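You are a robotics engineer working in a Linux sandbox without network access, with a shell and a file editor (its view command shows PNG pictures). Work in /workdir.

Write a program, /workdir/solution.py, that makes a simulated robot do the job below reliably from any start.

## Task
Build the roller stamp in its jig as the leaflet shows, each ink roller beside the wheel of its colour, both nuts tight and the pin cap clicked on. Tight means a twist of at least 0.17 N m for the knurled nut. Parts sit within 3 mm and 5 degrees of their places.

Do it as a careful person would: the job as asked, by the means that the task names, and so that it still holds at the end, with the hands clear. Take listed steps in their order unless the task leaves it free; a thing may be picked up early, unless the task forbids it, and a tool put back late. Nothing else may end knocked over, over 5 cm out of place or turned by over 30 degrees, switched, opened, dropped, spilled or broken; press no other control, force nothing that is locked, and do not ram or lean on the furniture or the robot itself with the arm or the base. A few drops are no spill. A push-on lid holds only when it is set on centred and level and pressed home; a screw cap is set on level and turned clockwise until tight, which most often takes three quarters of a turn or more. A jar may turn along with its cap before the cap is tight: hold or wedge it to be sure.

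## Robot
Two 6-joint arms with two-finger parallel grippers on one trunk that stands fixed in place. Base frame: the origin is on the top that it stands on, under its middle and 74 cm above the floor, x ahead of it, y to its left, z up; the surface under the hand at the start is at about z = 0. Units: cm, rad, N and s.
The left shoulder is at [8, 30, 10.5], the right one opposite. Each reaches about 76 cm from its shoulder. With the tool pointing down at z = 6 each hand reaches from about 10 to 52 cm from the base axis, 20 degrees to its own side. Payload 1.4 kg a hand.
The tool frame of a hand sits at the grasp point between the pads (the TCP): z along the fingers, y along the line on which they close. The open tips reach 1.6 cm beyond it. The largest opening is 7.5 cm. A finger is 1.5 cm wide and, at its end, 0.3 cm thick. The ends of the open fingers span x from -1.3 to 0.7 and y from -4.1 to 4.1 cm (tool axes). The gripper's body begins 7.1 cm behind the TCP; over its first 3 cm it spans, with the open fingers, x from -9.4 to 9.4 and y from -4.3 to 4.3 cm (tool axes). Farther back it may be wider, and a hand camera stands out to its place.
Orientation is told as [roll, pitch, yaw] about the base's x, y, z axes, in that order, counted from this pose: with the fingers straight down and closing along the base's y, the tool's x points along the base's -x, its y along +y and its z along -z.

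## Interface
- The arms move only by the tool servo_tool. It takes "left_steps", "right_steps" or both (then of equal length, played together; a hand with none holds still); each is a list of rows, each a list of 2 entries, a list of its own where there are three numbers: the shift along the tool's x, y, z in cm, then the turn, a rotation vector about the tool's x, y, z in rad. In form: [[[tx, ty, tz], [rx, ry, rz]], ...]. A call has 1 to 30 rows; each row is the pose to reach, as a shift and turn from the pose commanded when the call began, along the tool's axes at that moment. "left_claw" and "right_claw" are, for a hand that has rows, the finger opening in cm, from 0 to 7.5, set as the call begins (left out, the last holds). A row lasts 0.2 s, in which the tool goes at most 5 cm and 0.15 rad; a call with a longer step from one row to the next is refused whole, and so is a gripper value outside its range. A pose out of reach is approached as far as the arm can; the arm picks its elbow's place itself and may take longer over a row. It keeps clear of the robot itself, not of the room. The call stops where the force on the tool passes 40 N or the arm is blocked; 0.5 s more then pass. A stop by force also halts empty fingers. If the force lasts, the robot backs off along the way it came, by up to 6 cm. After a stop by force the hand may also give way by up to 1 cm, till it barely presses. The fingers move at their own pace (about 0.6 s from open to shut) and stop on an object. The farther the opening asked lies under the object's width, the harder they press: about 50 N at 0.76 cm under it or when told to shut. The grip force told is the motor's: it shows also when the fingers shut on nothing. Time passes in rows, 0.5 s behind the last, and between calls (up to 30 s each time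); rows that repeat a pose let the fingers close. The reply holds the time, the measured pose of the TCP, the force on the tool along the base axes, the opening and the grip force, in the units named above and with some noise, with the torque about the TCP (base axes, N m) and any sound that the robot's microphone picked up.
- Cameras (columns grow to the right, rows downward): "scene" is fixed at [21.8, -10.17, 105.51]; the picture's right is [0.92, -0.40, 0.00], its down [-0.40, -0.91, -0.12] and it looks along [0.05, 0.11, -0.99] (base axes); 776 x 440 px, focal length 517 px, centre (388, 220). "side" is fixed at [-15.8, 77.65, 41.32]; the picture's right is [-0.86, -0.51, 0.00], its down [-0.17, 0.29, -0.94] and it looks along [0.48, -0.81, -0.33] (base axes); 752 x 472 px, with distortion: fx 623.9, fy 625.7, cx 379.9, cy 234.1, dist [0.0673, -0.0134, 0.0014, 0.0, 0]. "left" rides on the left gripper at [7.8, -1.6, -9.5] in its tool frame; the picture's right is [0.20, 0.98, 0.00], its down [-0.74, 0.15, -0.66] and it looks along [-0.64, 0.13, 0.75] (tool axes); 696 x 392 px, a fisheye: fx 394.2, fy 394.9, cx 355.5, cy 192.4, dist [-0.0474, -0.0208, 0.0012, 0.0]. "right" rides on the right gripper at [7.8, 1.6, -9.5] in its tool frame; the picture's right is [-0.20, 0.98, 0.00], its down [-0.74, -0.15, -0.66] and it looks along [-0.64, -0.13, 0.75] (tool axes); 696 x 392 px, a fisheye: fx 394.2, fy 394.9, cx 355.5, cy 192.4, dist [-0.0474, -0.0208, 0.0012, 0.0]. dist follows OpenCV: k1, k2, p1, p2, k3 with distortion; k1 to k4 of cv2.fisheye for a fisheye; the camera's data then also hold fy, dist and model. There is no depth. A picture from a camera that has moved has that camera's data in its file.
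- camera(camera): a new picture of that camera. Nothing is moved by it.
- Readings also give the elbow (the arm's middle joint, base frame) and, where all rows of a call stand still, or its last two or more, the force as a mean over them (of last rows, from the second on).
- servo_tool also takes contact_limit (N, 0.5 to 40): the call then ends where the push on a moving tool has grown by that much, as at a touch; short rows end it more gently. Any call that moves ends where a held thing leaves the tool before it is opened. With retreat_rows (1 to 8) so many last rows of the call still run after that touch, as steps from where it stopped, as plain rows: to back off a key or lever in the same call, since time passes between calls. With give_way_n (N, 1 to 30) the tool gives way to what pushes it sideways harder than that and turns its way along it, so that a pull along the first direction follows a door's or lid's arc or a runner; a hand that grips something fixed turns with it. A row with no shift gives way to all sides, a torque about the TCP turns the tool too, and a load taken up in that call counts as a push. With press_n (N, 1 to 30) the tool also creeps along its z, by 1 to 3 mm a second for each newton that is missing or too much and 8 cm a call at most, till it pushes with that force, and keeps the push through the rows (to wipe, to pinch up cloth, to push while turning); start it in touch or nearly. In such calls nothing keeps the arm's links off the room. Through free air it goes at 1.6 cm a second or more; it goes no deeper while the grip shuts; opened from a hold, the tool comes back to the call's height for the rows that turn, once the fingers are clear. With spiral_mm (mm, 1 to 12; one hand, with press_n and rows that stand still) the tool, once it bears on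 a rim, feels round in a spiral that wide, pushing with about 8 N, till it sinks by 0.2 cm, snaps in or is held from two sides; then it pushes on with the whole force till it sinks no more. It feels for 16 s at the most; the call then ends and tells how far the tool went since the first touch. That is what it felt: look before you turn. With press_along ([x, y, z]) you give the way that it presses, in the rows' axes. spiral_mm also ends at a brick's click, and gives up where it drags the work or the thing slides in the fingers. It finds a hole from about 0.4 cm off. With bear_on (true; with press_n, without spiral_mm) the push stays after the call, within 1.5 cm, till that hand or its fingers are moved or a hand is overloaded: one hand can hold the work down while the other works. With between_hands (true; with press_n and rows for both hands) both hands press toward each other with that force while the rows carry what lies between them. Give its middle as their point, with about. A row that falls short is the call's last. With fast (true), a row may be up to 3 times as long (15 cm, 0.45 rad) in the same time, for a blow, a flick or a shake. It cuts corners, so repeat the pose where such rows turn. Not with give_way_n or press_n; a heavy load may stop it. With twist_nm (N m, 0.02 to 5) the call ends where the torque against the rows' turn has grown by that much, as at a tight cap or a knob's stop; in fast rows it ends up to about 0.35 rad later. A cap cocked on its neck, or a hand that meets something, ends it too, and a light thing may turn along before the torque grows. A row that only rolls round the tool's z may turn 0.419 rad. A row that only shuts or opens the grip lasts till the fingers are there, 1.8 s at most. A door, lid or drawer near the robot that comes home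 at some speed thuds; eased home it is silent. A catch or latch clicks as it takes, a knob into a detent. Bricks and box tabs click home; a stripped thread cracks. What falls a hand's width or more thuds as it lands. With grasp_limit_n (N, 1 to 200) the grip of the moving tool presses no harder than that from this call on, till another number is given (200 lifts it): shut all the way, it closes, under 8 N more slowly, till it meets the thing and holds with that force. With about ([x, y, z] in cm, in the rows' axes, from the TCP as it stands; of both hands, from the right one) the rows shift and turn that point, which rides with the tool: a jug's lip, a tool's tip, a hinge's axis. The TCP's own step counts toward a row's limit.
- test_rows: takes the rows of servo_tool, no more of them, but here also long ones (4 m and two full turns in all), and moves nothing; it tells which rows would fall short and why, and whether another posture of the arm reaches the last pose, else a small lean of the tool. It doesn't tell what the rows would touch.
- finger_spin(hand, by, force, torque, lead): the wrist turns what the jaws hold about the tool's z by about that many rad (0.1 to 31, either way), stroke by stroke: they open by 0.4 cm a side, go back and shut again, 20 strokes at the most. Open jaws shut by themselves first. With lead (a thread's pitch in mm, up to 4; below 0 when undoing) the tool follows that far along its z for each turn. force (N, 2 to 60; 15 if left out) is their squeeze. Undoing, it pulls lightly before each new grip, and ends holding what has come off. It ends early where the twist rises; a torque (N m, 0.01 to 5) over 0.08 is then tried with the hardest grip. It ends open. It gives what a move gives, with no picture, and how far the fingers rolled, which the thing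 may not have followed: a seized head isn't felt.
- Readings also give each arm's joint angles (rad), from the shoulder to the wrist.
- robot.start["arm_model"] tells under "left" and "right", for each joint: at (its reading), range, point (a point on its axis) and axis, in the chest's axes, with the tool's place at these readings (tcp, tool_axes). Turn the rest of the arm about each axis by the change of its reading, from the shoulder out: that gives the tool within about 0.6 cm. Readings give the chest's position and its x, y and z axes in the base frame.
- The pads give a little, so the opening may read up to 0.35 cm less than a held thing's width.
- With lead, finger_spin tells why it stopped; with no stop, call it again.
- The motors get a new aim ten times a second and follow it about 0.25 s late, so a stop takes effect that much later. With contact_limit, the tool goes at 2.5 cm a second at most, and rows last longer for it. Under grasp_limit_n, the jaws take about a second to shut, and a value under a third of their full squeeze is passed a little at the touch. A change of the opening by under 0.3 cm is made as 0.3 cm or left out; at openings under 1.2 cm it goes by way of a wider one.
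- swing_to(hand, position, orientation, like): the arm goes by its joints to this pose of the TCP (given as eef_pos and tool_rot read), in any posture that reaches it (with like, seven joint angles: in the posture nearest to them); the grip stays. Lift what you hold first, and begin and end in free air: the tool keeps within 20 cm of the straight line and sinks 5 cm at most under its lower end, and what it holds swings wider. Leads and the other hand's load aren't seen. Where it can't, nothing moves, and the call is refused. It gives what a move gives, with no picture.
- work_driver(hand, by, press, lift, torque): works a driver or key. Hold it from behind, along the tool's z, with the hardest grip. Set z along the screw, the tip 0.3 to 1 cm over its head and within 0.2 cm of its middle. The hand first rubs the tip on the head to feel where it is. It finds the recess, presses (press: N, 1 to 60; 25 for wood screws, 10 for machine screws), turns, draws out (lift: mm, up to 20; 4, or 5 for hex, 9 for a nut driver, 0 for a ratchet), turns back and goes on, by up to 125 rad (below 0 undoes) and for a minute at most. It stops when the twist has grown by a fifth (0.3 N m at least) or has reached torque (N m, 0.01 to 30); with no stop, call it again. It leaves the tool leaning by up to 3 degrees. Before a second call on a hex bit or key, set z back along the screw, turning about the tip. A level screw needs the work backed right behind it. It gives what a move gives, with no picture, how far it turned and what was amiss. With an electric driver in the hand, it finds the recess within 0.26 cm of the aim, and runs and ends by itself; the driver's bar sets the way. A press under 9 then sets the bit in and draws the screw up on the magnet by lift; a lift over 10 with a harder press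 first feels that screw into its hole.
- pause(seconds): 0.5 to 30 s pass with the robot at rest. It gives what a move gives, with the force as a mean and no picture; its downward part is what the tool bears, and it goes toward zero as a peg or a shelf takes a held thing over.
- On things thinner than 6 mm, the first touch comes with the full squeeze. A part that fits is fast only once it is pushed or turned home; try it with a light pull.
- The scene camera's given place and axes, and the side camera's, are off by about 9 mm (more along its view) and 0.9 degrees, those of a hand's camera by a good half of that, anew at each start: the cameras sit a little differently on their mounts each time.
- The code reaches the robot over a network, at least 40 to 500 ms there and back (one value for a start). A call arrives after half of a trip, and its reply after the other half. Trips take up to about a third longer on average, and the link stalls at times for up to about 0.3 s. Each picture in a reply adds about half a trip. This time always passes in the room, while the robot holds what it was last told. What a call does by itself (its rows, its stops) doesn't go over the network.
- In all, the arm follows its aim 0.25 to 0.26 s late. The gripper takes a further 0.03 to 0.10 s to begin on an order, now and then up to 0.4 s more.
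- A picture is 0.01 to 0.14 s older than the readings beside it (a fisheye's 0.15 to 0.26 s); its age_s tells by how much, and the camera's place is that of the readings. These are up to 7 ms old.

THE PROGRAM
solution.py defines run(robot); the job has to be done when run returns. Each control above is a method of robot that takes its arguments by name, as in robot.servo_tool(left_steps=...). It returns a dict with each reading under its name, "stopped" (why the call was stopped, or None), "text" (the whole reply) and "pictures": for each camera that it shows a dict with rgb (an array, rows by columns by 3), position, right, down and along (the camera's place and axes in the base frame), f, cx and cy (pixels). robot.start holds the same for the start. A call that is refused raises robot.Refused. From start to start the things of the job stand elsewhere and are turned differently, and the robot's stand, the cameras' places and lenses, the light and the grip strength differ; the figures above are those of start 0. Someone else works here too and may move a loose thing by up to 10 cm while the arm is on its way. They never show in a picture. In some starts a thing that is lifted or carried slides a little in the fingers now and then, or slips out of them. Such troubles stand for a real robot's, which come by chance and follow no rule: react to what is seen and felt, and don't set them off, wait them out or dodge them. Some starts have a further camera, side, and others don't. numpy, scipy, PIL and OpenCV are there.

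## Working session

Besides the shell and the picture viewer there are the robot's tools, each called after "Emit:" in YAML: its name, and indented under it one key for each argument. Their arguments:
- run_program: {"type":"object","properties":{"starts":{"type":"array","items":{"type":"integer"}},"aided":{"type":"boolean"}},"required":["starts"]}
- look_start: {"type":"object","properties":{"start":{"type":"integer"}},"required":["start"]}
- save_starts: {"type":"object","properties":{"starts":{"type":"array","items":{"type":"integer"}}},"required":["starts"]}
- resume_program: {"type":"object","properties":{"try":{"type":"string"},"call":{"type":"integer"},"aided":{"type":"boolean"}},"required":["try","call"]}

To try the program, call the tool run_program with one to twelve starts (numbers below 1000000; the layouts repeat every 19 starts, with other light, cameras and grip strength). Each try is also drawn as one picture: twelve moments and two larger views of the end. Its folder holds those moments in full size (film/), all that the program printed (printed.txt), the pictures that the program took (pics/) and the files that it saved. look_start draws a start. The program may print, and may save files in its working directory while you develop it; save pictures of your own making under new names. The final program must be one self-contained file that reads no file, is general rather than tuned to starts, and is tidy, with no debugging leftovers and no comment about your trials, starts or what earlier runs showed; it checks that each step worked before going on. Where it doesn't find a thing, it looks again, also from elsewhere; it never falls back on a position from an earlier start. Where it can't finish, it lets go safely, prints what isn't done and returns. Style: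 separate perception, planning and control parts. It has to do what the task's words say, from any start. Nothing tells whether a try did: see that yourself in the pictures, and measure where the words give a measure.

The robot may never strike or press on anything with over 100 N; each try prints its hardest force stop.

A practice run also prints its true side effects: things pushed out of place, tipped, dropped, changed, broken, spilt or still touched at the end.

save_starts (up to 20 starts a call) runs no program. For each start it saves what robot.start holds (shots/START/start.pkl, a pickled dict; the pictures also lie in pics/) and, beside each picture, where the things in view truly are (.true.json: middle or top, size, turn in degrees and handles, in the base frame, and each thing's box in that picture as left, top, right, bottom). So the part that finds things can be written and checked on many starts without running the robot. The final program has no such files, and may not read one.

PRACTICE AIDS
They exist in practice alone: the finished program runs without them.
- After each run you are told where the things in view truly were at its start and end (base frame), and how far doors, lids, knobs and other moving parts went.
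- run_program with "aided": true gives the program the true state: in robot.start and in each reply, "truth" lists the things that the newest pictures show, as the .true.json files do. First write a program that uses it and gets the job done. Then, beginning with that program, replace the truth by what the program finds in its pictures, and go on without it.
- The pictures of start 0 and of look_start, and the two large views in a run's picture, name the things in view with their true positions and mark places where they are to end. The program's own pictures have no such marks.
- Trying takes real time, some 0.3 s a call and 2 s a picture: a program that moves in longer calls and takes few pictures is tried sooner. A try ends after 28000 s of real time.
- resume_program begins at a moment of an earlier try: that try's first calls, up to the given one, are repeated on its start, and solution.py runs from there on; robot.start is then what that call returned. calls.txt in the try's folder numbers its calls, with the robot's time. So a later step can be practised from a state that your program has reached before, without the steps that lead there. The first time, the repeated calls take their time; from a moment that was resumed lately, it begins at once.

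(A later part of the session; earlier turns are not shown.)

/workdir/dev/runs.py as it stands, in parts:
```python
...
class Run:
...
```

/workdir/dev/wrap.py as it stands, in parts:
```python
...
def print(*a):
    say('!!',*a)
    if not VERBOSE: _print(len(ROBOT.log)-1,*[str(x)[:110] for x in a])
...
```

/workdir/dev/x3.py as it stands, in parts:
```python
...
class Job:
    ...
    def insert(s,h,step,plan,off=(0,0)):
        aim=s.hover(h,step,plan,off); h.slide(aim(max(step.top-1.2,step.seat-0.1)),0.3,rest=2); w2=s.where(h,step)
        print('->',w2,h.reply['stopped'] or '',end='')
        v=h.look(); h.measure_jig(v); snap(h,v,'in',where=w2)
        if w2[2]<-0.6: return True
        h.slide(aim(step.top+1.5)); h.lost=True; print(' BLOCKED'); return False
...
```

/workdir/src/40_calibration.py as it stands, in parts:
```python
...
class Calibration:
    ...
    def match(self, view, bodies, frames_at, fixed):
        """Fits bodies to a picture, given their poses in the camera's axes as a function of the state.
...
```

```bash
cd /workdir && cat build.py && cat dev/wrap.py && cat dev/runs.py && cat dev/load.py && cat dev/test_plan.py && cat dev/mkresume.py && cat dev/replay.py && ls dev runs
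```

```text
import glob,sys
files=sorted(glob.glob('/workdir/src/*.py'))+sys.argv[1:]
open('/workdir/solution.py','w').write('\n\n\n'.join(open(f).read().strip('\n') for f in files)+'\n')
import pickle, time, sys, traceback, base64
np.set_printoptions(precision=2,suppress=True,linewidth=200)
BY={st.shape.name:st.shape for st in STEPS}
RESUME=globals().get('RESUME'); VERBOSE=globals().get('VERBOSE',False)
class Logged:
    def __init__(s,robot): s._r=robot; s.Refused=robot.Refused; s.start=robot.start; s.log=[('start',{},s._slim(robot.start))]; s.clock=0
    def _slim(s,r):
        r=dict(r); r['pictures']={c:{k:v for k,v in p.items() if k!='rgb'} for c,p in (r.get('pictures') or {}).items()}; return r
    def __getattr__(s,name):
        def call(**a):
            try: r=getattr(s._r,name)(**a)
            except s.Refused as e: s.log.append((name,a,{'refused':str(e)})); raise
            s.log.append((name,a,s._slim(r))); s.clock=r.get('clock',s.clock)
            if r.get('heard'): say('heard',r['heard'])
            if r.get('stopped'): say('STOP',r['stopped'])
            return r
        return call
NOTES=[]; LINES=[]
def note(tag,**k): NOTES.append(dict(tag=tag,call=len(ROBOT.log)-1,**k))
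def say(*a):
    LINES.append('%4d %5.0f '%(len(ROBOT.log)-1,ROBOT.clock)+' '.join('%.2f'%x if isinstance(x,float) else str(x) for x in a))
    if VERBOSE: sys.stdout.write(LINES[-1]+'\n')
_print=print
def print(*a):
    say('!!',*a)
    if not VERBOSE: _print(len(ROBOT.log)-1,*[str(x)[:110] for x in a])
def freeze(x):
    if isinstance(x,Shape): return ('__shape',x.name)
    if isinstance(x,tuple) and hasattr(x,'_fields'): return ('__nt',type(x).__name__,[freeze(y) for y in x])
    if isinstance(x,list): return [freeze(y) for y in x]
    if isinstance(x,dict): return {k:freeze(v) for k,v in x.items() if k not in ('robot','table','calibration','nominal','hands','reply')}
    return x.copy() if isinstance(x,np.ndarray) else x
def thaw(x):
    if isinstance(x,tuple) and len(x) and isinstance(x[0],str) and x[0]=='__shape': return BY[x[1]]
    if isinstance(x,tuple) and len(x) and isinstance(x[0],str) and x[0]=='__nt': return globals()[x[1]](*[thaw(y) for y in x[2]])
    if isinstance(x,list): return [thaw(y) for y in x]
    if isinstance(x,dict): return {k:thaw(v) for k,v in x.items()}
    return x.copy() if isinstance(x,np.ndarray) else x
def parts_of(job): return [job,job.table,job.calibration,*job.hands.values()]
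def wrapper(owner,name):
    def deco(f):
        old=getattr(owner,name) if owner else globals()[name]
        def new(*a,**k): return f(old,*a,**k)
        setattr(owner,name,new) if owner else globals().__setitem__(name,new)
    return deco
@wrapper(Job,'__init__')
def _(old,s,robot):
    global JOB
    JOB=s; s.index=0
    if RESUME: robot.start=RESUME['start']
    old(s,robot)
    if RESUME:
        for o,d in zip(parts_of(s),RESUME['state']): o.__dict__.update(thaw(d))
@wrapper(Job,'tasks')
def _(old,s): return old(s)[s.index:globals().get('UNTIL')]
@wrapper(Job,'attempt')
def _(old,s,name,task):
    def noted():
        note('check',index=s.index,data=dict(start=ROBOT.start,state=[freeze(o.__dict__) for o in parts_of(s)])); say('==',s.index,name); task()
    r=old(s,name,noted); s.index+=1; return r
@wrapper(None,'fit_outline')
def _(old,view,bodies,placing,size,fixed=()):
    fit=old(view,bodies,placing,size,fixed); kind=sys._getframe(2).f_code.co_name
    if kind=='match': kind=sys._getframe(3).f_code.co_name
    if kind!='find_plate':
        e=visible_edges(view.camera,[x for b,f in zip(bodies,placing(fit.x)) for x in moved(b,f)]+list(fixed),2.5); f,seen=find_edges(view,e,2.5) if len(e.points) else ([],[])
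        note('fit',kind=kind,pixels=np.float16(e.pixels),found=np.float16(f),seen=np.array(seen),support=fit.support,count=fit.count,x=fit.x)
        say('   ',kind.split('_')[1],'%.2f/%d x2 %.0f'%(fit.support,fit.count,fit.x@fit.x),'LOW' if fit.support<0.65 else '')
    return fit
@wrapper(None,'presence')
def _(old,*a): r=old(*a); say('    presence',r and float(r)); return r
@wrapper(Table,'survey')
def _(old,s,view,solids):
    r=old(s,view,solids); note('survey',seen=freeze(r),pose=view.pose.copy())
    if not hasattr(view,'side') and len(s.built)>0:
        for p in r:
            if p.score>0.75 and all(apart(p.pose,q.pose)>1.5 for q in LAST): say('NEW',p.shape.name,p.pose[:2,3],p.score)
    if not hasattr(view,'side'): LAST[:]=s.loose
    else: say('    near',*['%s(%.1f,%.1f)%.0f'%(p.shape.name[:8],*p.pose[:2,3],100*p.score) for p in r[:5]])
    return r
LAST=[]
@wrapper(Hand,'take')
def _(old,s,pick):
    say('take',pick.part.shape.name,pick.side,'tilt',pick.tilt,'yaw',float(pick.yaw),pick.part.pose[:2,3],'score',float(pick.part.score),'cost',float(pick.cost)); return old(s,pick)
@wrapper(Hand,'measure_load')
def _(old,s,view):
    h=s.held.copy(); old(s,view); d=s.held@inverse(h); say('    held shift',(s.held-h)[:3,3],'turn',rot_log(d[:3,:3]),'w',float(s.width))
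@wrapper(Hand,'slide')
def _(old,s,tool,*a,**k):
    old(s,tool,*a,**k)
    if k.get('rest')!=0: say('    slide',sys._getframe(2).f_code.co_name,'err',(s.tool-tool)[:3,3],'z',float(s.tool[2,3]))
@wrapper(Hand,'hover')
def _(old,s,step,place,beside):
    old(s,step,place,beside); say('    hover',s.load_offset(step),'beside',beside,'release',float(place.release-step.seat))
@wrapper(Hand,'nudge')
def _(old,s,*a): r=old(s,*a); say('    nudge',float(r),'w',float(s.width)); return r
@wrapper(Hand,'set_down')
def _(old,s,way): say('set_down',way.part.pose[:2,3]); old(s,way)
_run=run
def run(robot):
    global ROBOT
    ROBOT=Logged(robot)
    try: _run(ROBOT)
    except Exception: print(traceback.format_exc()[-110:]); say(traceback.format_exc())
    finally:
        if not VERBOSE: pickle.dump((ROBOT.log,NOTES),open('log.pkl','wb')); open('lines.txt','w').write('\n'.join(LINES)+'\n')
import glob,pickle,cv2,numpy as np,sys,os
class Run:
    def __init__(s,name):
        s.dir=sorted(glob.glob(f'/workdir/runs/{name}*'),key=len)[0]; s.log,s.notes=pickle.load(open(s.dir+'/log.pkl','rb'))
        files=[x for x in sorted(glob.glob(s.dir+'/pics/*.png'),key=lambda x:int(x.split('/')[-1].split('_')[0])) if '/000_' not in x]
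        s.files=dict(zip([i for i,l in enumerate(s.log) if l[0]=='camera'],files))
    def rgb(s,call): return cv2.imread(s.files[call])[:,:,::-1].copy()
    def picture(s,call): p=dict(list(s.log[call][2]['pictures'].values())[0]); p['rgb']=s.rgb(call); return p
    def check(s,call): return [n for n in s.notes if n['tag']=='check' and n['call']<=call][-1]
    def drawn(s,call,scale=1,crop=None):
        im=cv2.resize(s.rgb(call),None,fx=scale,fy=scale,interpolation=cv2.INTER_CUBIC)
        for n in s.notes:
            if n['tag']=='fit' and n['call']==call:
                for p,a,se in zip(n['pixels'].astype(float),n['found'],n['seen']):
                    u=np.round((p+0.5)*scale-0.5).astype(int); im[u[1]:u[1]+1+(scale>2),u[0]:u[0]+1+(scale>2)]=(0,255,0) if se and abs(a)<0.9 else (255,160,0) if se else (255,0,0)
        if crop: x,y,h=crop; im=np.ascontiguousarray(im[int(max(y-h,0)*scale):int((y+h)*scale),int(max(x-h,0)*scale):int((x+h)*scale)])
        cv2.putText(im,str(call),(5,18),0,0.6,(255,0,255),2); return im
import glob,sys
sys.path.insert(0,'/workdir/dev')
from util import *
for _f in sorted(glob.glob('/workdir/src/*.py')): exec(compile(open(_f).read(),_f,'exec'))
np.set_printoptions(precision=3,suppress=True,linewidth=200)
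def truth(n):
    seen={}
    for f in glob.glob(f'/workdir/shots/{n%19}/pics/*.true.json'):
        for t in json.load(open(f))['things']: seen[(t['name'],tuple(t['centre']))]=t
    return list(seen.values())
def shot(n): return pickle.load(open(f'/workdir/shots/{n}/start.pkl','rb'))
exec(open('/workdir/dev/load.py').read()); import time
def name(t): return t['name'].replace(' picture','').replace(' ink','').replace(' ring','').replace('wooden ','')
BY={st.shape.name:st.shape for st in STEPS}
def world(n):
    s=shot(n); tr=truth(n); v=View(s['pictures']['scene']); pl=np.array([t['centre'] for t in tr if t['name']=='side plate'][0])
    cal=Calibration(s); cal.state[:2]=pl[:2]-[10,4]; T=Table(cal); v.pose=fit_camera(v,moved(BOARD+FRAME,cal.jig()))
    T.leaflet=find_leaflet(v,cal.jig()); T.bars=flat_pose(*pl[:2])
    T.loose=[Sighting(BY[name(t)],flat_pose(*t['centre'][:2],0,PLATE_REST if 'plate' in t['name'] else 0),1) for t in tr]
    S=find_round_parts(v,[NUT,SPACER,CAP],T.structures()+T.hulls())
    for h,c in ((NUT,2),(CAP,1)): T.loose+=[p for p in S if p.shape is h][:c]
    return cal,T,v
if __name__=='__main__':
  for n in map(int,sys.argv[1:]):
    cal,T,v=world(n); line='%d %s J%s L%s:'%(n,cal.state[:2],[len(plan_jig_views(cal.kinematics(d),d,cal.jig(),T.obstacles())) for d in SIDES],[len(plan_lookouts(cal.kinematics(d),d,T.obstacles())) for d in SIDES]); t0=time.time()
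    for st in STEPS:
        pk,way=Planner(T,st).choose(plan_spots(T,v,st.shape))
        if pk is None: line+=' !%s(%d)'%(st.shape.name,len(T.parts(st.shape)))
        else: line+=' %s%d:%.0f%s'%(pk.side[0],10*pk.tilt,pk.cost,'>%.0f,%.0f'%tuple(way.part.pose[:2,3]) if way else ''); T.replace(pk.part)
        T.built.append(st)
        if st.shape in (NUT,CAP):
            P=Planner(T,st); d,t=P.regrasp(); line+='(%s%d %.1f)'%(d[0],10*t,plan_places(P.arms[d],d,hold(st.shape,t,0),st,cal.frame(),T.obstacles())[0].sweep)
    print(line,'%.0fs'%(time.time()-t0),flush=True)
import sys; sys.path.insert(0,'/workdir/dev')
from runs import *; import base64
R=Run(sys.argv[1]); n=R.check(int(sys.argv[2]))
open('/workdir/dev/resume_data.py','w').write('import pickle,base64\nRESUME=pickle.loads(base64.b64decode(%r))\n'%base64.b64encode(pickle.dumps(n['data'])).decode())
print(R.dir,'call',n['call'],'task',n['index'])
"""replay.py RUN from_call to_call: runs the present code on the logged replies"""
import sys; sys.path.insert(0,'/workdir/dev')
from runs import *
def replay(name,first,last,hook=None):
    R=Run(name); c=R.check(first); G={'RESUME':c['data'],'VERBOSE':True}
    for f in sorted(glob.glob('/workdir/src/*.py'))+['/workdir/dev/wrap.py']: exec(compile(open(f).read(),f,'exec'),G)
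    class End(BaseException): pass
    class Fake:
        class Refused(Exception): pass
        start=c['data']['start']; k=c['call']
        def __getattr__(s,name):
            def call(**a):
                k=s.k+1
                if name=='camera':
                    while k<len(R.log) and R.log[k][0]!='camera': k+=1
                elif k<len(R.log) and R.log[k][0]=='camera': return next(R.log[j][2] for j in range(s.k,-1,-1) if R.log[j][0]!='camera')
                if k>last or k>=len(R.log): raise End
                s.k=k; r=dict(R.log[k][2]); G['ROBOT'].log[:]=[None]*k
                if name=='camera':
                    if a['camera']!=R.log[k][1]['camera']: print('diverged at',k); raise End
                    r['pictures']={a['camera']:R.picture(k)}
                return r
            return call
    if hook: hook(G)
    try: G['run'](Fake())
    except End: pass
    return G
if __name__=='__main__': replay(sys.argv[1],int(sys.argv[2]),int(sys.argv[3]))
dev:
base.py
calls.py
e1.py
e2.py
e3.py
fitk.py
fitk2.py
fitk3.py
gauge.py
geo_all.py
geo_finger.py
geo_jig.py
geo_parts.py
geo_rods.py
geofit.py
goq.py
kin.py
landmarks.py
load.py
logging_robot.py
mkresume.py
nutlib.py
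probe.py
r3.py
r4.py
r5.py
r6.py
r7.py
replay.py
resume_data.py
runs.py
sfm.py
sfm_poses.pkl
show.py
src_old
stiff.py
test_cal.py
test_find.py
test_plan.py
util.py
views5.py
viz.py
worlds.pkl
wrap.py
x1.py
x2.py
x3.py
zoom.py

runs:
002_start15
003_start15
004_start15
005_start15
005_start4
006_start15
007_start15
007_start4
008_start15
009_start15
010_start0
010_start1
010_start15
010_start2
011_start15
012_start15
013_start15
014_start15
015_start0
015_start18
016_start0
016_start1
016_start10
016_start11
016_start13
016_start14
016_start18
016_start2
016_start3
016_start5
016_start6
016_start8
017_start8
018_start8
019_start8
```

```bash
cd /workdir && cat dev/show.py dev/zoom.py dev/calls.py; for d in runs/016_start*; do echo $d; tail -n 3 $d/printed.txt | cut -c1-200; done
```

```text
"""show.py RUN:call,call,... [RUN:...] [-h half]"""
import sys; sys.path.insert(0,'/workdir/dev')
from runs import *; from util import sheet
A=sys.argv[1:]; h=None
if '-h' in A: h=int(A[-1]); A=A[:-2]
ims=[]
for a in A:
    name,calls=a.split(':'); R=Run(name); cs=[]
    for c in calls.split(','):
        cs+=[k for k in R.files if int(c.split('-')[0])<=k<=int(c.split('-')[-1])]
    ims+=[R.drawn(c) if h is None else R.drawn(c,180/h,(350,160,h)) for c in cs]
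sheet(ims,'/tmp/a.png',2 if h is None else 4)
import sys; sys.path.insert(0,'/workdir/dev')
from runs import *; from util import sheet
ims=[]
for a in sys.argv[1:]:
    n,c,x,y,h=a.split(':'); R=Run(n); h=int(h); x=int(x); y=max(int(y),h)
    ims.append(R.drawn(int(c),230/h,(x,y,h))[:460,:460])
ims=[np.pad(i,((0,460-i.shape[0]),(0,460-i.shape[1]),(0,0))) for i in ims]
sheet(ims,'/tmp/a.png',3)
import sys; sys.path.insert(0,'/workdir/dev')
from runs import *
R=Run(sys.argv[1])
for k in range(int(sys.argv[2]),int(sys.argv[3])+1):
    n,a,r=R.log[k]
    if n=='camera': print(k,'camera',a['camera']); continue
    s='left' if 'left_steps' in a or a.get('hand')=='left' else 'right'
    print(k,n[:5],s,len(a.get(s+'_steps',[])),'claw',a.get(s+'_claw'),r.get(s+'_eef_pos'),r.get(s+'_force'),'w',r.get(s+'_width'),r.get(s+'_grip_force'),r.get('heard') or '',r.get('stopped') or '')
runs/016_start0
317 mounting the spacer: there is no room to take the spacer
335 mounting the spacer: no spacer can be taken to its rod
337 Not done: mounting the spacer, mounting the purple wheel, mounting the red roller, mounting the yellow roller,
runs/016_start1
609 tightening the nut: the stamp does not show as it should
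614 tightening the nut: the stamp does not show as it should
616 Not done: tightening the nut, mounting the nut, tightening the nut, mounting the pin cap, clicking on the pin 
runs/016_start10
536 mounting the spacer: no spacer can be taken to its rod
577 mounting the spacer: no spacer can be taken to its rod
579 Not done: mounting the spacer, mounting the purple wheel, mounting the red roller, mounting the yellow roller,
runs/016_start11
967 tightening the nut: the stamp does not show as it should
972 tightening the nut: the stamp does not show as it should
974 Not done: tightening the nut, mounting the nut, tightening the nut, mounting the pin cap, clicking on the pin 
runs/016_start13
450 mounting the spacer: the spacer is not where it was seen
474 mounting the spacer: the spacer is not where it was seen
477 Not done: mounting the spacer, mounting the purple wheel, mounting the red roller, mounting the yellow roller,
runs/016_start14
592 tightening the nut: the stamp does not show as it should
597 tightening the nut: the stamp does not show as it should
599 Not done: tightening the nut, mounting the nut, tightening the nut, mounting the pin cap, clicking on the pin 
runs/016_start18
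716 tightening the nut: the stamp does not show as it should
721 tightening the nut: the stamp does not show as it should
723 Not done: tightening the nut, mounting the nut, tightening the nut, mounting the pin cap, clicking on the pin 
runs/016_start2
623 mounting the grip: the grip is not where it was seen
652 mounting the grip: the grip is not where it was seen
654 Not done: mounting the grip, mounting the side plate, mounting the nut, tightening the nut, mounting the nut, 
runs/016_start3
572 tightening the nut: the stamp does not show as it should
577 tightening the nut: the stamp does not show as it should
579 Not done: tightening the nut, mounting the nut, tightening the nut, mounting the pin cap, clicking on the pin 
runs/016_start5
686 mounting the grip: the grip is not where it was seen
730 mounting the grip: the grip is not where it was seen
732 Not done: mounting the grip, mounting the side plate, mounting the nut, tightening the nut, mounting the nut, 
runs/016_start6
607 tightening the nut: the stamp does not show as it should
612 tightening the nut: the stamp does not show as it should
614 Not done: tightening the nut, mounting the nut, tightening the nut, mounting the pin cap, clicking on the pin 
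runs/016_start8
299 mounting the spacer: there is no room to take the spacer
313 mounting the spacer: the fingers met something beside the spacer
317 Not done: mounting the spacer, mounting the purple wheel, mounting the red roller, mounting the yellow roller,
```

View /workdir/start0/pics/000_scene.png

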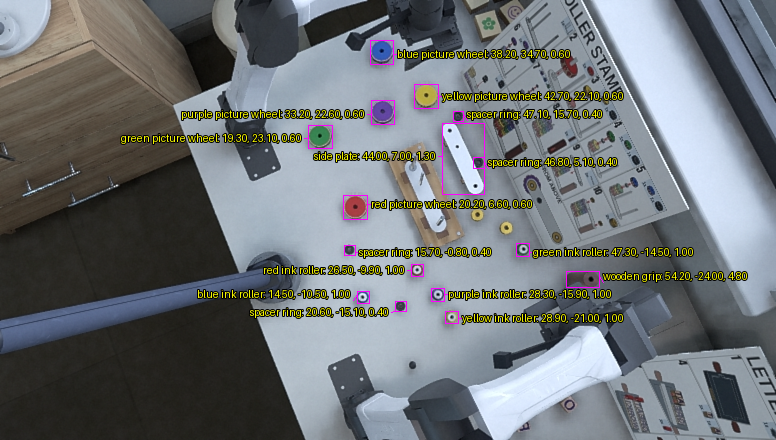

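```bash
cd /workdir && sed -n '/== 16/,$p' runs/016_start3/lines.txt | head -70 | cut -c1-160; python dev/show.py 016_start3:520-545; ls runs/016_start3
```

```text
 478   874 == 16 mounting the side plate
 481   880 take side plate left tilt 0.20 yaw -1.57 [43.86  6.19] score 1.00 cost 2.41
 484   888     near nut(43.6,-6.9)94
 484   888     part 0.74/91 x2 0 
 487   891     part 0.71/99 x2 0 
 490   896     slide take err [-0.11 -0.31  0.13] z 2.63
 493   900     slide take err [-0.05 -0.15 -0.29] z 5.20
 494   900     load 0.84/220 x2 3 
 494   900     held shift [-0.04  0.01 -0.01] turn [ 0.   -0.    0.01] w 3.04
 497   904     load 0.79/226 x2 0 
 497   904     held shift [ 0. -0.  0.] turn [ 0. -0.  0.] w 3.04
 497   904     jig 0.94/79 x2 0 
 499   907     hover [-0.05 -0.05  0.52] beside (0, 0, 0) release 0.00
 500   910     slide thread err [-0.14  0.04  0.07] z 13.18
 501   911     slide mount err [-0.08  0.02  0.  ] z 12.97
 503   913     slide mount err [ 0.06 -0.03  0.13] z 14.60
 504   913     jig 0.90/316 x2 5 
 505   915     presence 0.51
 505   915 == 17 mounting the nut
 508   922 take nut left tilt 0.45 yaw -1.40 [43.81 -6.74] score 0.91 cost 6.41
 511   932     near nut(43.5,-7.0)93 nut(42.7,-18.7)83
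 511   932     part 0.86/108 x2 0 
 514   936     part 0.79/120 x2 0 
 517   941     slide take err [-0.12 -0.13  0.06] z 2.05
 519   944     slide take err [ 0.05 -0.12 -0.13] z 4.85
 520   944     load 0.83/104 x2 0 
 520   944     held shift [-0.04  0.01  0.02] turn [-0.   -0.01  0.  ] w 2.33
 524   954     load 0.63/63 x2 0 LOW
 524   954     held shift [-0.   -0.    0.01] turn [-0. -0.  0.] w 2.33
 524   954     jig 0.55/189 x2 2 LOW
 527   957     jig 0.57/180 x2 2 LOW
 531   962     hover [-0.04 -0.02  0.39] beside (0, 0, 0) release 0.00
 532   964     slide thread err [-0.04 -0.04  0.24] z 14.10
 536   973     slide mount err [0.22 0.01 0.05] z 15.69
 537   973     jig 0.59/444 x2 2 LOW
 538   974     presence 0.56
 538   974 == 18 tightening the nut
 542   984     jig 0.51/337 x2 1 LOW
 542   984 !! tightening the nut: the stamp does not show as it should
 544   990 == 18 tightening the nut
 547   997     jig 0.53/355 x2 1 LOW
 547   997 !! tightening the nut: the stamp does not show as it should
 549  1003 == 18 tightening the nut
 552  1010     jig 0.57/379 x2 1 LOW
 552  1010 !! tightening the nut: the stamp does not show as it should
 554  1016 == 18 tightening the nut
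 557  1023     jig 0.55/363 x2 1 LOW
 557  1023 !! tightening the nut: the stamp does not show as it should
 559  1029 == 18 tightening the nut
 562  1036     jig 0.54/388 x2 1 LOW
 562  1036 !! tightening the nut: the stamp does not show as it should
 564  1042 == 18 tightening the nut
 567  1048     jig 0.55/347 x2 1 LOW
 567  1048 !! tightening the nut: the stamp does not show as it should
 569  1055 == 18 tightening the nut
 572  1062     jig 0.54/338 x2 1 LOW
 572  1062 !! tightening the nut: the stamp does not show as it should
 574  1068 == 18 tightening the nut
 577  1074     jig 0.55/386 x2 1 LOW
 577  1074 !! tightening the nut: the stamp does not show as it should
 579  1081 !! Not done: tightening the nut, mounting the nut, tightening the nut, mounting the pin cap, clicking on the pin cap
calls.txt
film
film.png
lines.txt
log.pkl
pics
printed.txt
solution.py
```

View /tmp/a.png

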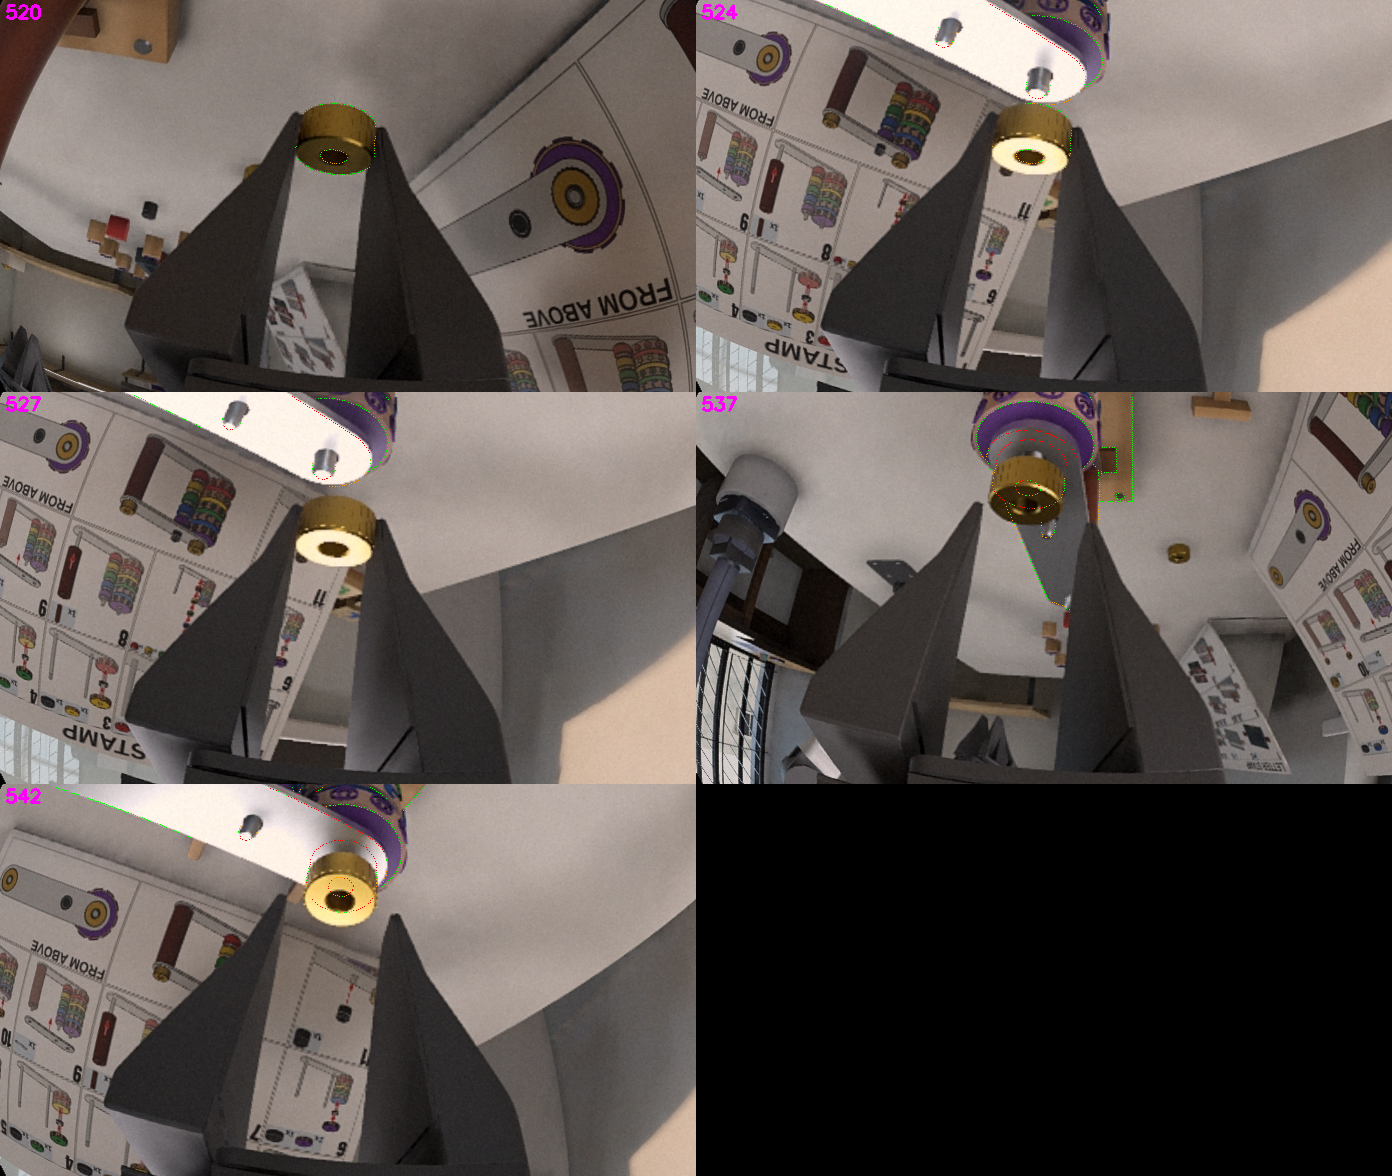

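```bash
cd /workdir && cat > dev/stats.py <<'E'
"""stats.py PREFIX: supports of the fits by kind and part"""
import sys,glob,re,numpy as np,collections
S=collections.defaultdict(list)
for pre in sys.argv[1:]:
  for f in sorted(glob.glob(f'/workdir/runs/{pre}*/lines.txt')):
    task=''
    for l in open(f):
        m=re.search(r'== \d+ (.*)',l)
        if m: task=re.sub('red |yellow |green |blue |purple |mounting the ','',m.group(1))
        m=re.search(r'^ *(\d+) +\d+ +(load|jig|part|mount) ([\d.]+)/(\d+) x2 (\d+)',l)
        if m: S[m.group(2),task].append((float(m.group(3)),int(m.group(4)),int(m.group(5)),f.split('/')[-2]+':'+m.group(1)))
for k in sorted(S):
    a=np.array([x[:3] for x in S[k]]); print('%-6s %-20s n %3d sup'%(*k,len(a)),np.percentile(a[:,0],[0,5,25,50]).round(2),'count',np.percentile(a[:,1],[0,5,50]).astype(int),'x2',np.percentile(a[:,2],[50,95,100]).astype(int),*[x[3][4:] for x in sorted(S[k])[:3]])
E
python dev/stats.py 016; sed -n '/== 15 /,$p' runs/016_start11/lines.txt | grep -E "jig|==|!!" | head -40 | cut -c1-100
```

```text
jig    finding the jig      n 117 sup [0.56 0.67 0.77 0.83] count [428 532 661] x2 [ 1 11 16] start1:11 start10:28 start1:11
jig    grip                 n  25 sup [0.22 0.26 0.33 0.65] count [136 138 428] x2 [ 1 11 23] start11:671 start11:648 start11:679
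jig    nut                  n  16 sup [0.27 0.27 0.34 0.57] count [139 169 511] x2 [2 6 6] start11:930 start11:919 start11:922
jig    roller               n 100 sup [0.57 0.63 0.72 0.78] count [172 205 454] x2 [1 6 9] start3:382 start6:374 start18:370
jig    side plate           n  23 sup [0.31 0.38 0.5  0.56] count [ 66  80 106] x2 [ 0  4 13] start11:875 start11:819 start11:843
jig    spacer               n  89 sup [0.64 0.77 0.83 0.86] count [123 167 425] x2 [ 1  5 10] start6:253 start5:264 start1:211
jig    tightening the nut   n  48 sup [0.16 0.18 0.35 0.45] count [308 310 348] x2 [2 6 8] start11:972 start11:967 start11:942
jig    wheel                n 113 sup [0.72 0.77 0.83 0.86] count [209 262 440] x2 [1 6 9] start11:105 start18:297 start5:234
load   grip                 n  29 sup [0.19 0.37 0.45 0.56] count [100 102 130] x2 [ 1 12 17] start11:587 start11:601 start11:645
load   nut                  n  12 sup [0.63 0.66 0.71 0.76] count [63 65 87] x2 [0 1 2] start3:524 start11:919 start18:667
load   roller               n  89 sup [0.57 0.63 0.7  0.75] count [ 41  67 105] x2 [0 1 1] start2:363 start2:354 start14:362
load   side plate           n  17 sup [0.71 0.72 0.74 0.75] count [150 173 210] x2 [0 3 5] start11:853 start1:531 start1:528
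load   spacer               n  89 sup [0.81 0.85 0.93 0.97] count [16 35 49] x2 [0 1 9] start13:112 start18:133 start5:139
load   wheel                n 116 sup [0.54 0.62 0.8  0.84] count [102 157 179] x2 [0 1 5] start14:182 start14:182 start14:302
mount  finding the jig      n  93 sup [0.71 0.77 0.84 0.9 ] count [273 276 303] x2 [ 0  5 10] start2:17 start5:17 start2:8
mount  side plate           n   3 sup [0.9  0.9  0.91 0.92] count [310 310 310] x2 [0 0 0] start18:530 start18:533 start18:527
mount  wheel                n   3 sup [0.87 0.87 0.87 0.87] count [297 303 358] x2 [0 0 0] start2:37 start2:40 start5:37
part   grip                 n  17 sup [0.45 0.47 0.53 0.63] count [ 66  68 149] x2 [0 2 2] start2:435 start11:484 start18:466
part   nut                  n  14 sup [0.59 0.65 0.75 0.79] count [ 93  94 102] x2 [0 0 0] start11:909 start11:906 start6:551
part   roller               n  80 sup [0.76 0.8  0.9  0.92] count [ 72  94 110] x2 [0 0 1] start6:354 start3:301 start1:369
part   side plate           n  12 sup [0.71 0.73 0.75 0.82] count [89 90 99] x2 [0 0 0] start3:487 start3:484 start1:519
part   spacer               n 109 sup [0.   0.97 1.   1.  ] count [32 38 62] x2 [0 0 1] start13:357 start13:311 start2:122
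part   wheel                n 112 sup [0.77 0.83 0.89 0.92] count [107 136 153] x2 [0 1 3] start18:209 start18:206 start18:31
 472  1046 == 15 mounting the grip
 478  1061 !! mounting the grip: the grip is not where it was seen
 480  1068 == 15 mounting the grip
 484  1077 !! mounting the grip: the grip is not where it was seen
 486  1084 == 15 mounting the grip
 508  1126 !! mounting the grip: the grip is not where it was seen
 510  1135 == 15 mounting the grip
 534  1188 !! mounting the grip: the grip is not where it was seen
 536  1196 == 15 mounting the grip
 590  1306     jig 0.66/155 x2 1 
 601  1324     jig 0.64/144 x2 3 LOW
 612  1343     jig 0.69/142 x2 2 
 623  1361     jig 0.73/136 x2 2 
 634  1379     jig 0.72/137 x2 0 
 645  1398     jig 0.34/357 x2 23 LOW
 648  1406     jig 0.26/469 x2 1 LOW
 659  1431     jig 0.27/813 x2 2 LOW
 665  1449     jig 0.33/752 x2 1 LOW
 668  1455     jig 0.29/900 x2 1 LOW
 671  1465     jig 0.22/607 x2 1 LOW
 674  1470     jig 0.27/695 x2 1 LOW
 679  1485     jig 0.26/531 x2 0 LOW
 679  1485 == 16 mounting the side plate
 711  1555 !! mounting the side plate: no side plate can be taken to its rod
 713  1562 == 16 mounting the side plate
 743  1624 !! mounting the side plate: no side plate can be taken to its rod
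 745  1631 == 16 mounting the side plate
 791  1729     jig 0.48/106 x2 0 LOW
 794  1733     jig 0.56/93 x2 0 LOW
 805  1750     jig 0.47/106 x2 0 LOW
 808  1754     jig 0.55/94 x2 0 LOW
 819  1772     jig 0.37/154 x2 0 LOW
 822  1776     jig 0.58/92 x2 0 LOW
 829  1788     jig 0.49/107 x2 0 LOW
 832  1792     jig 0.53/97 x2 0 LOW
 843  1809     jig 0.45/109 x2 0 LOW
 846  1813     jig 0.53/96 x2 0 LOW
 853  1824     jig 0.50/107 x2 0 LOW
 856  1828     jig 0.53/97 x2 0 LOW
 864  1842 !! mounting the side plate: the side plate does not go onto its rod
```

```bash
cd /workdir && for s in 1 3 6 14 18; do grep -A22 "== 15" runs/016_start$s/lines.txt | grep -E "part|load|jig" | awk -v s=$s '{printf "%s:%s %s %s; ", s,$1,$3,$4}'; echo; done; grep -E "jig" runs/016_start{1,6,14,18}/lines.txt | awk '$4<"0.62"' | cut -c10-60 | head -30
```

```text
1:489 part 0.71/66; 1:492 part 0.59/69; 1:498 load 0.43/190; 1:498 load 0.42/192; 1:501 load 0.72/221; 1:501 jig 0.79/196; 1:512 jig 0.65/872; 
3:453 part 0.64/157; 3:456 part 0.54/202; 3:463 load 0.72/254; 3:466 load 0.72/205; 3:466 jig 0.80/356; 3:477 jig 0.63/983; 3:484 part 0.74/91; 3:487 part 0.71/99; 
6:479 part 0.77/140; 6:482 part 0.79/169; 6:488 load 0.45/213; 6:488 load 0.51/207; 6:491 load 0.79/185; 6:491 jig 0.78/428; 6:502 load 0.75/173; 6:502 jig 0.78/408; 
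14:469 part 0.66/146; 14:472 part 0.70/203; 14:478 load 0.59/290; 14:478 load 0.59/289; 14:481 load 0.68/191; 14:481 jig 0.82/357; 14:488 load 0.70/179; 14:488 jig 0.79/357; 14:499 jig 0.64/936; 
18:466 part 0.47/163; 18:481 part 0.67/123; 18:484 part 0.66/155; 18:490 load 0.72/100; 18:493 load 0.72/106; 18:493 jig 0.65/192; 18:500 jig 0.47/999; 
```

```bash
cd /workdir && python dev/show.py 016_start1:492,498,501,512 016_start3:456 016_start6:488 016_start18:466,500
```

```text
(no output)
```

View /tmp/a.png

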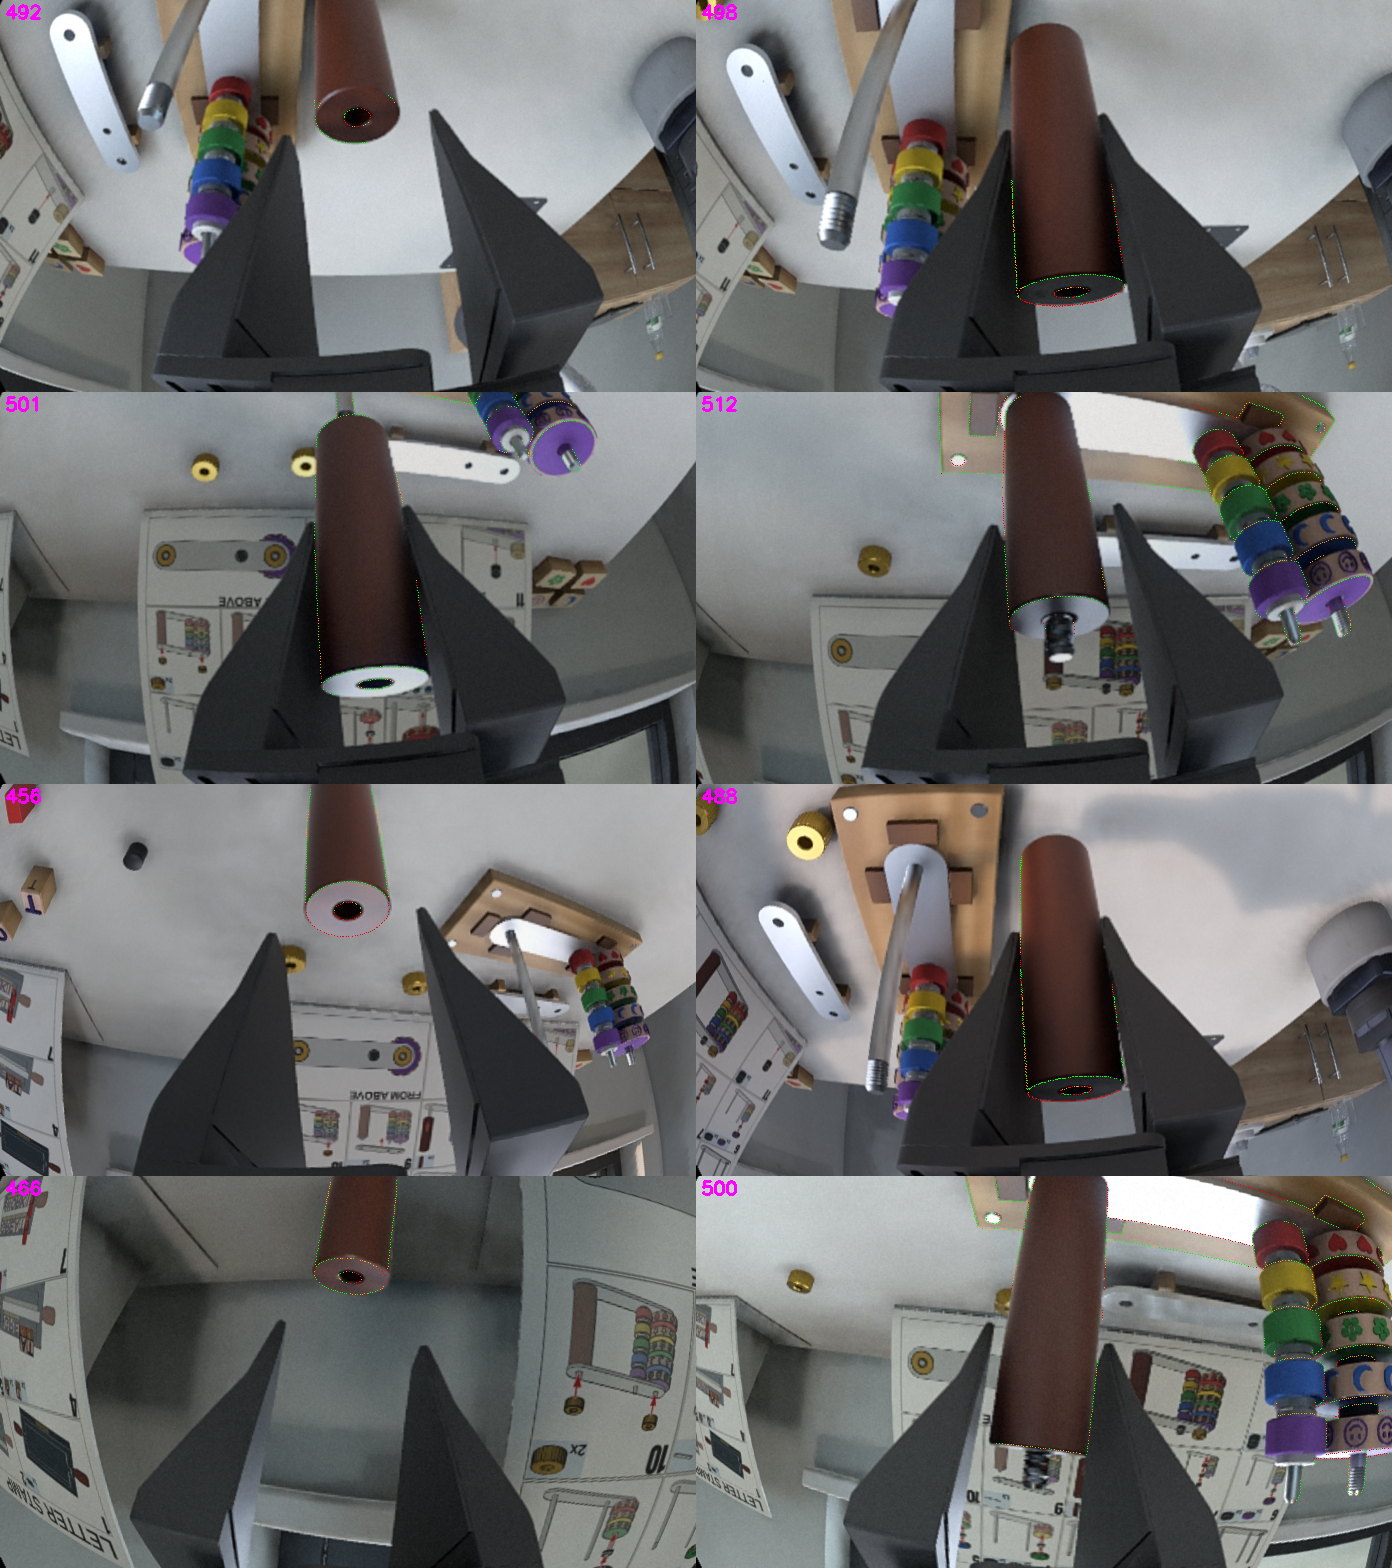

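```bash
cd /workdir && python - <<'E'
import sys,glob,re,collections; sys.path.insert(0,'dev')
from runs import *
C=collections.Counter(); K=collections.Counter()
for d in glob.glob('runs/016_start*'):
    R=Run(d.split('/')[-1])
    for k,(n,a,r) in enumerate(R.log[1:]):
        for key in r: K[re.sub('left|right','S',key)]+=1
        t=r.get('text','')
        for l in t.split('\n'):
            if not re.match(r'(left_|right_|clock|chest)',l): C[n+': '+re.sub(r'-?[\d.]+','#',l)[:260]]+=1
for k,v in C.most_common(25): print(v,k)
print(K)
E
```

```text
3747 servo_tool: left joints allow a turn about the tool's z of: [#, #]
1683 camera: taken
1408 servo_tool: right joints allow a turn about the tool's z of: [#, #]
19 servo_tool: left hand out of reach, approached as far as the arm can: row # (row #: the arm would meet the robot's body; short by # cm and # rad)
3 servo_tool: right hand out of reach, approached as far as the arm can: row # (row #: the arm would meet the robot's body; short by # cm and # rad)
2 servo_tool: left hand out of reach, approached as far as the arm can: row # (row #: the arm would meet the other arm; short by # cm and # rad)
1 servo_tool: stopped in row # (left hand): the held thing left the tool; the commanded pose is now the measured one
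1 servo_tool: heard: thud
Counter({'S_eef_pos': 11036, 'S_tool_rot': 11036, 'S_force': 11036, 'S_torque': 11036, 'S_width': 11036, 'S_grip_force': 11036, 'S_joint angles': 11036, 'S_elbow': 11036, 'stopped': 7201, 'text': 7201, 'pictures': 7201, 'clock': 5518, 'chest position': 5518, 'chest axes': 5518, "S joints allow a turn about the tool's z of": 5155, 'taken': 1683, 'S_mean force': 1636, 'S hand out of reach, approached as far as the arm can': 24, 'stopped in row 1 (S hand)': 1, 'heard': 1})
```

```bash
cd /workdir && python - <<'E'
import sys,glob,re,collections; sys.path.insert(0,'dev')
from runs import *
for d in sorted(glob.glob('runs/016_start*')):
    R=Run(d.split('/')[-1])
    for k,(n,a,r) in enumerate(R.log):
        t=r.get('text','')
        if k and ('other arm' in t or 'left the tool' in t or 'thud' in t):
            print(d,k,[l for l in t.split('\n') if 'other arm' in l or 'left the' in l or 'thud' in l],r['left_eef_pos'],r['right_eef_pos'],r['left_joint angles'],r['right_joint angles'])
E
grep -B12 -A3 -E "heard|STOP" runs/016_start*/lines.txt | cut -c10-150
```

```text
runs/016_start11 190 ['stopped in row 1 (left hand): the held thing left the tool; the commanded pose is now the measured one'] [16.59, -16.99, 3.44] [14.02, -43.86, 18.34] [1.44, 0.777, 0.0, 1.114, 1.215, 1.585, -1.901] [-1.012, -0.614, 0.0, 2.021, 1.306, 1.614, 0.047]
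runs/016_start11 928 ['heard: thud'] [34.08, 19.38, 14.25] [14.0, -43.81, 18.36] [0.494, 0.016, 0.0, 1.74, 1.368, 1.567, -1.976] [-1.007, -0.614, 0.0, 2.019, 1.307, 1.62, 0.044]
runs/016_start8 313 ['left hand out of reach, approached as far as the arm can: row 2 (row 2: the arm would meet the other arm; short by 1.0 cm and 0.0 rad)'] [7.13, -18.75, 10.88] [14.82, -44.01, 18.72] [1.477, 0.469, 0.0, 1.381, 0.726, 1.234, -0.497] [-1.011, -0.613, 0.0, 2.012, 1.288, 1.588, 0.075]
runs/016_start8 314 ['left hand out of reach, approached as far as the arm can: row 1 (row 1: the arm would meet the other arm; short by 3.7 cm and 0.017 rad)'] [7.13, -18.7, 10.87] [14.82, -44.01, 18.72] [1.477, 0.469, 0.0, 1.381, 0.728, 1.234, -0.497] [-1.011, -0.613, 0.0, 2.012, 1.288, 1.588, 0.075]
start11/lines.txt- 168   383     hover [ 0.01 -0.05  0.57] beside (0, 0, 0) release 0.00
start11/lines.txt- 169   386     slide thread err [0.1  0.02 0.11] z 13.32
start11/lines.txt- 170   389     slide mount err [ 0.02 -0.06 -0.01] z 7.91
start11/lines.txt- 172   392     slide mount err [ 0.18 -0.05  0.3 ] z 9.65
start11/lines.txt- 173   392     jig 0.84/493 x2 2 
start11/lines.txt- 174   396     presence 0.59
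start11/lines.txt- 174   396 == 6 mounting the spacer
start11/lines.txt- 177   402 take spacer left tilt 0.00 yaw 2.97 [ 16.92 -16.14] score 0.91 cost 1.14
start11/lines.txt- 182   426     near spacer(16.7,-16.4)93 purple r(22.4,2.8)84 blue rol(10.9,12.2)77
start11/lines.txt- 182   426     part 1.00/57 x2 0 
start11/lines.txt- 185   430     part 1.00/68 x2 0 
start11/lines.txt- 188   436     slide take err [0.14 0.12 0.23] z 1.86
start11/lines.txt: 190   439 STOP stopped in row 1 (left hand): the held thing left the tool; the commanded pose is now the measured one
start11/lines.txt- 190   439 !! mounting the spacer: stopped in row 1 (left hand): the held thing left the tool; the commanded pose is now th
start11/lines.txt- 196   459 == 6 mounting the spacer
start11/lines.txt- 197   459 take spacer left tilt 0.00 yaw -2.79 [31.34 -3.84] score 0.90 cost 1.04

start11/lines.txt- 906  1941     part 0.69/93 x2 0 
start11/lines.txt- 909  1945     part 0.59/111 x2 0 LOW
start11/lines.txt- 912  1951     slide take err [ 0.05 -0.02  0.33] z 2.16
start11/lines.txt- 915  1956     slide take err [ 0.29 -0.24  0.8 ] z 5.63
start11/lines.txt- 916  1956     load 0.72/85 x2 0 
start11/lines.txt- 916  1956     held shift [-0.06  0.    0.  ] turn [ 0.  0. -0.] w 2.26
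start11/lines.txt- 919  1964     load 0.68/81 x2 0 
start11/lines.txt- 919  1964     held shift [-0.02  0.01  0.05] turn [0. 0. 0.] w 2.26
start11/lines.txt- 919  1964     jig 0.27/647 x2 1 LOW
start11/lines.txt- 922  1968     jig 0.27/661 x2 2 LOW
start11/lines.txt- 924  1973     hover [-0.    0.04  0.4 ] beside (0, 0, 0) release 0.00
start11/lines.txt- 925  1975     slide thread err [ 0.07  0.02 -0.2 ] z 14.00
start11/lines.txt: 928  1981 heard thud
start11/lines.txt- 929  1983     slide mount err [ 0.3  -0.14 -0.04] z 15.74
start11/lines.txt- 930  1983     jig 0.27/641 x2 3 LOW
start11/lines.txt- 931  1986     presence -0.48
```

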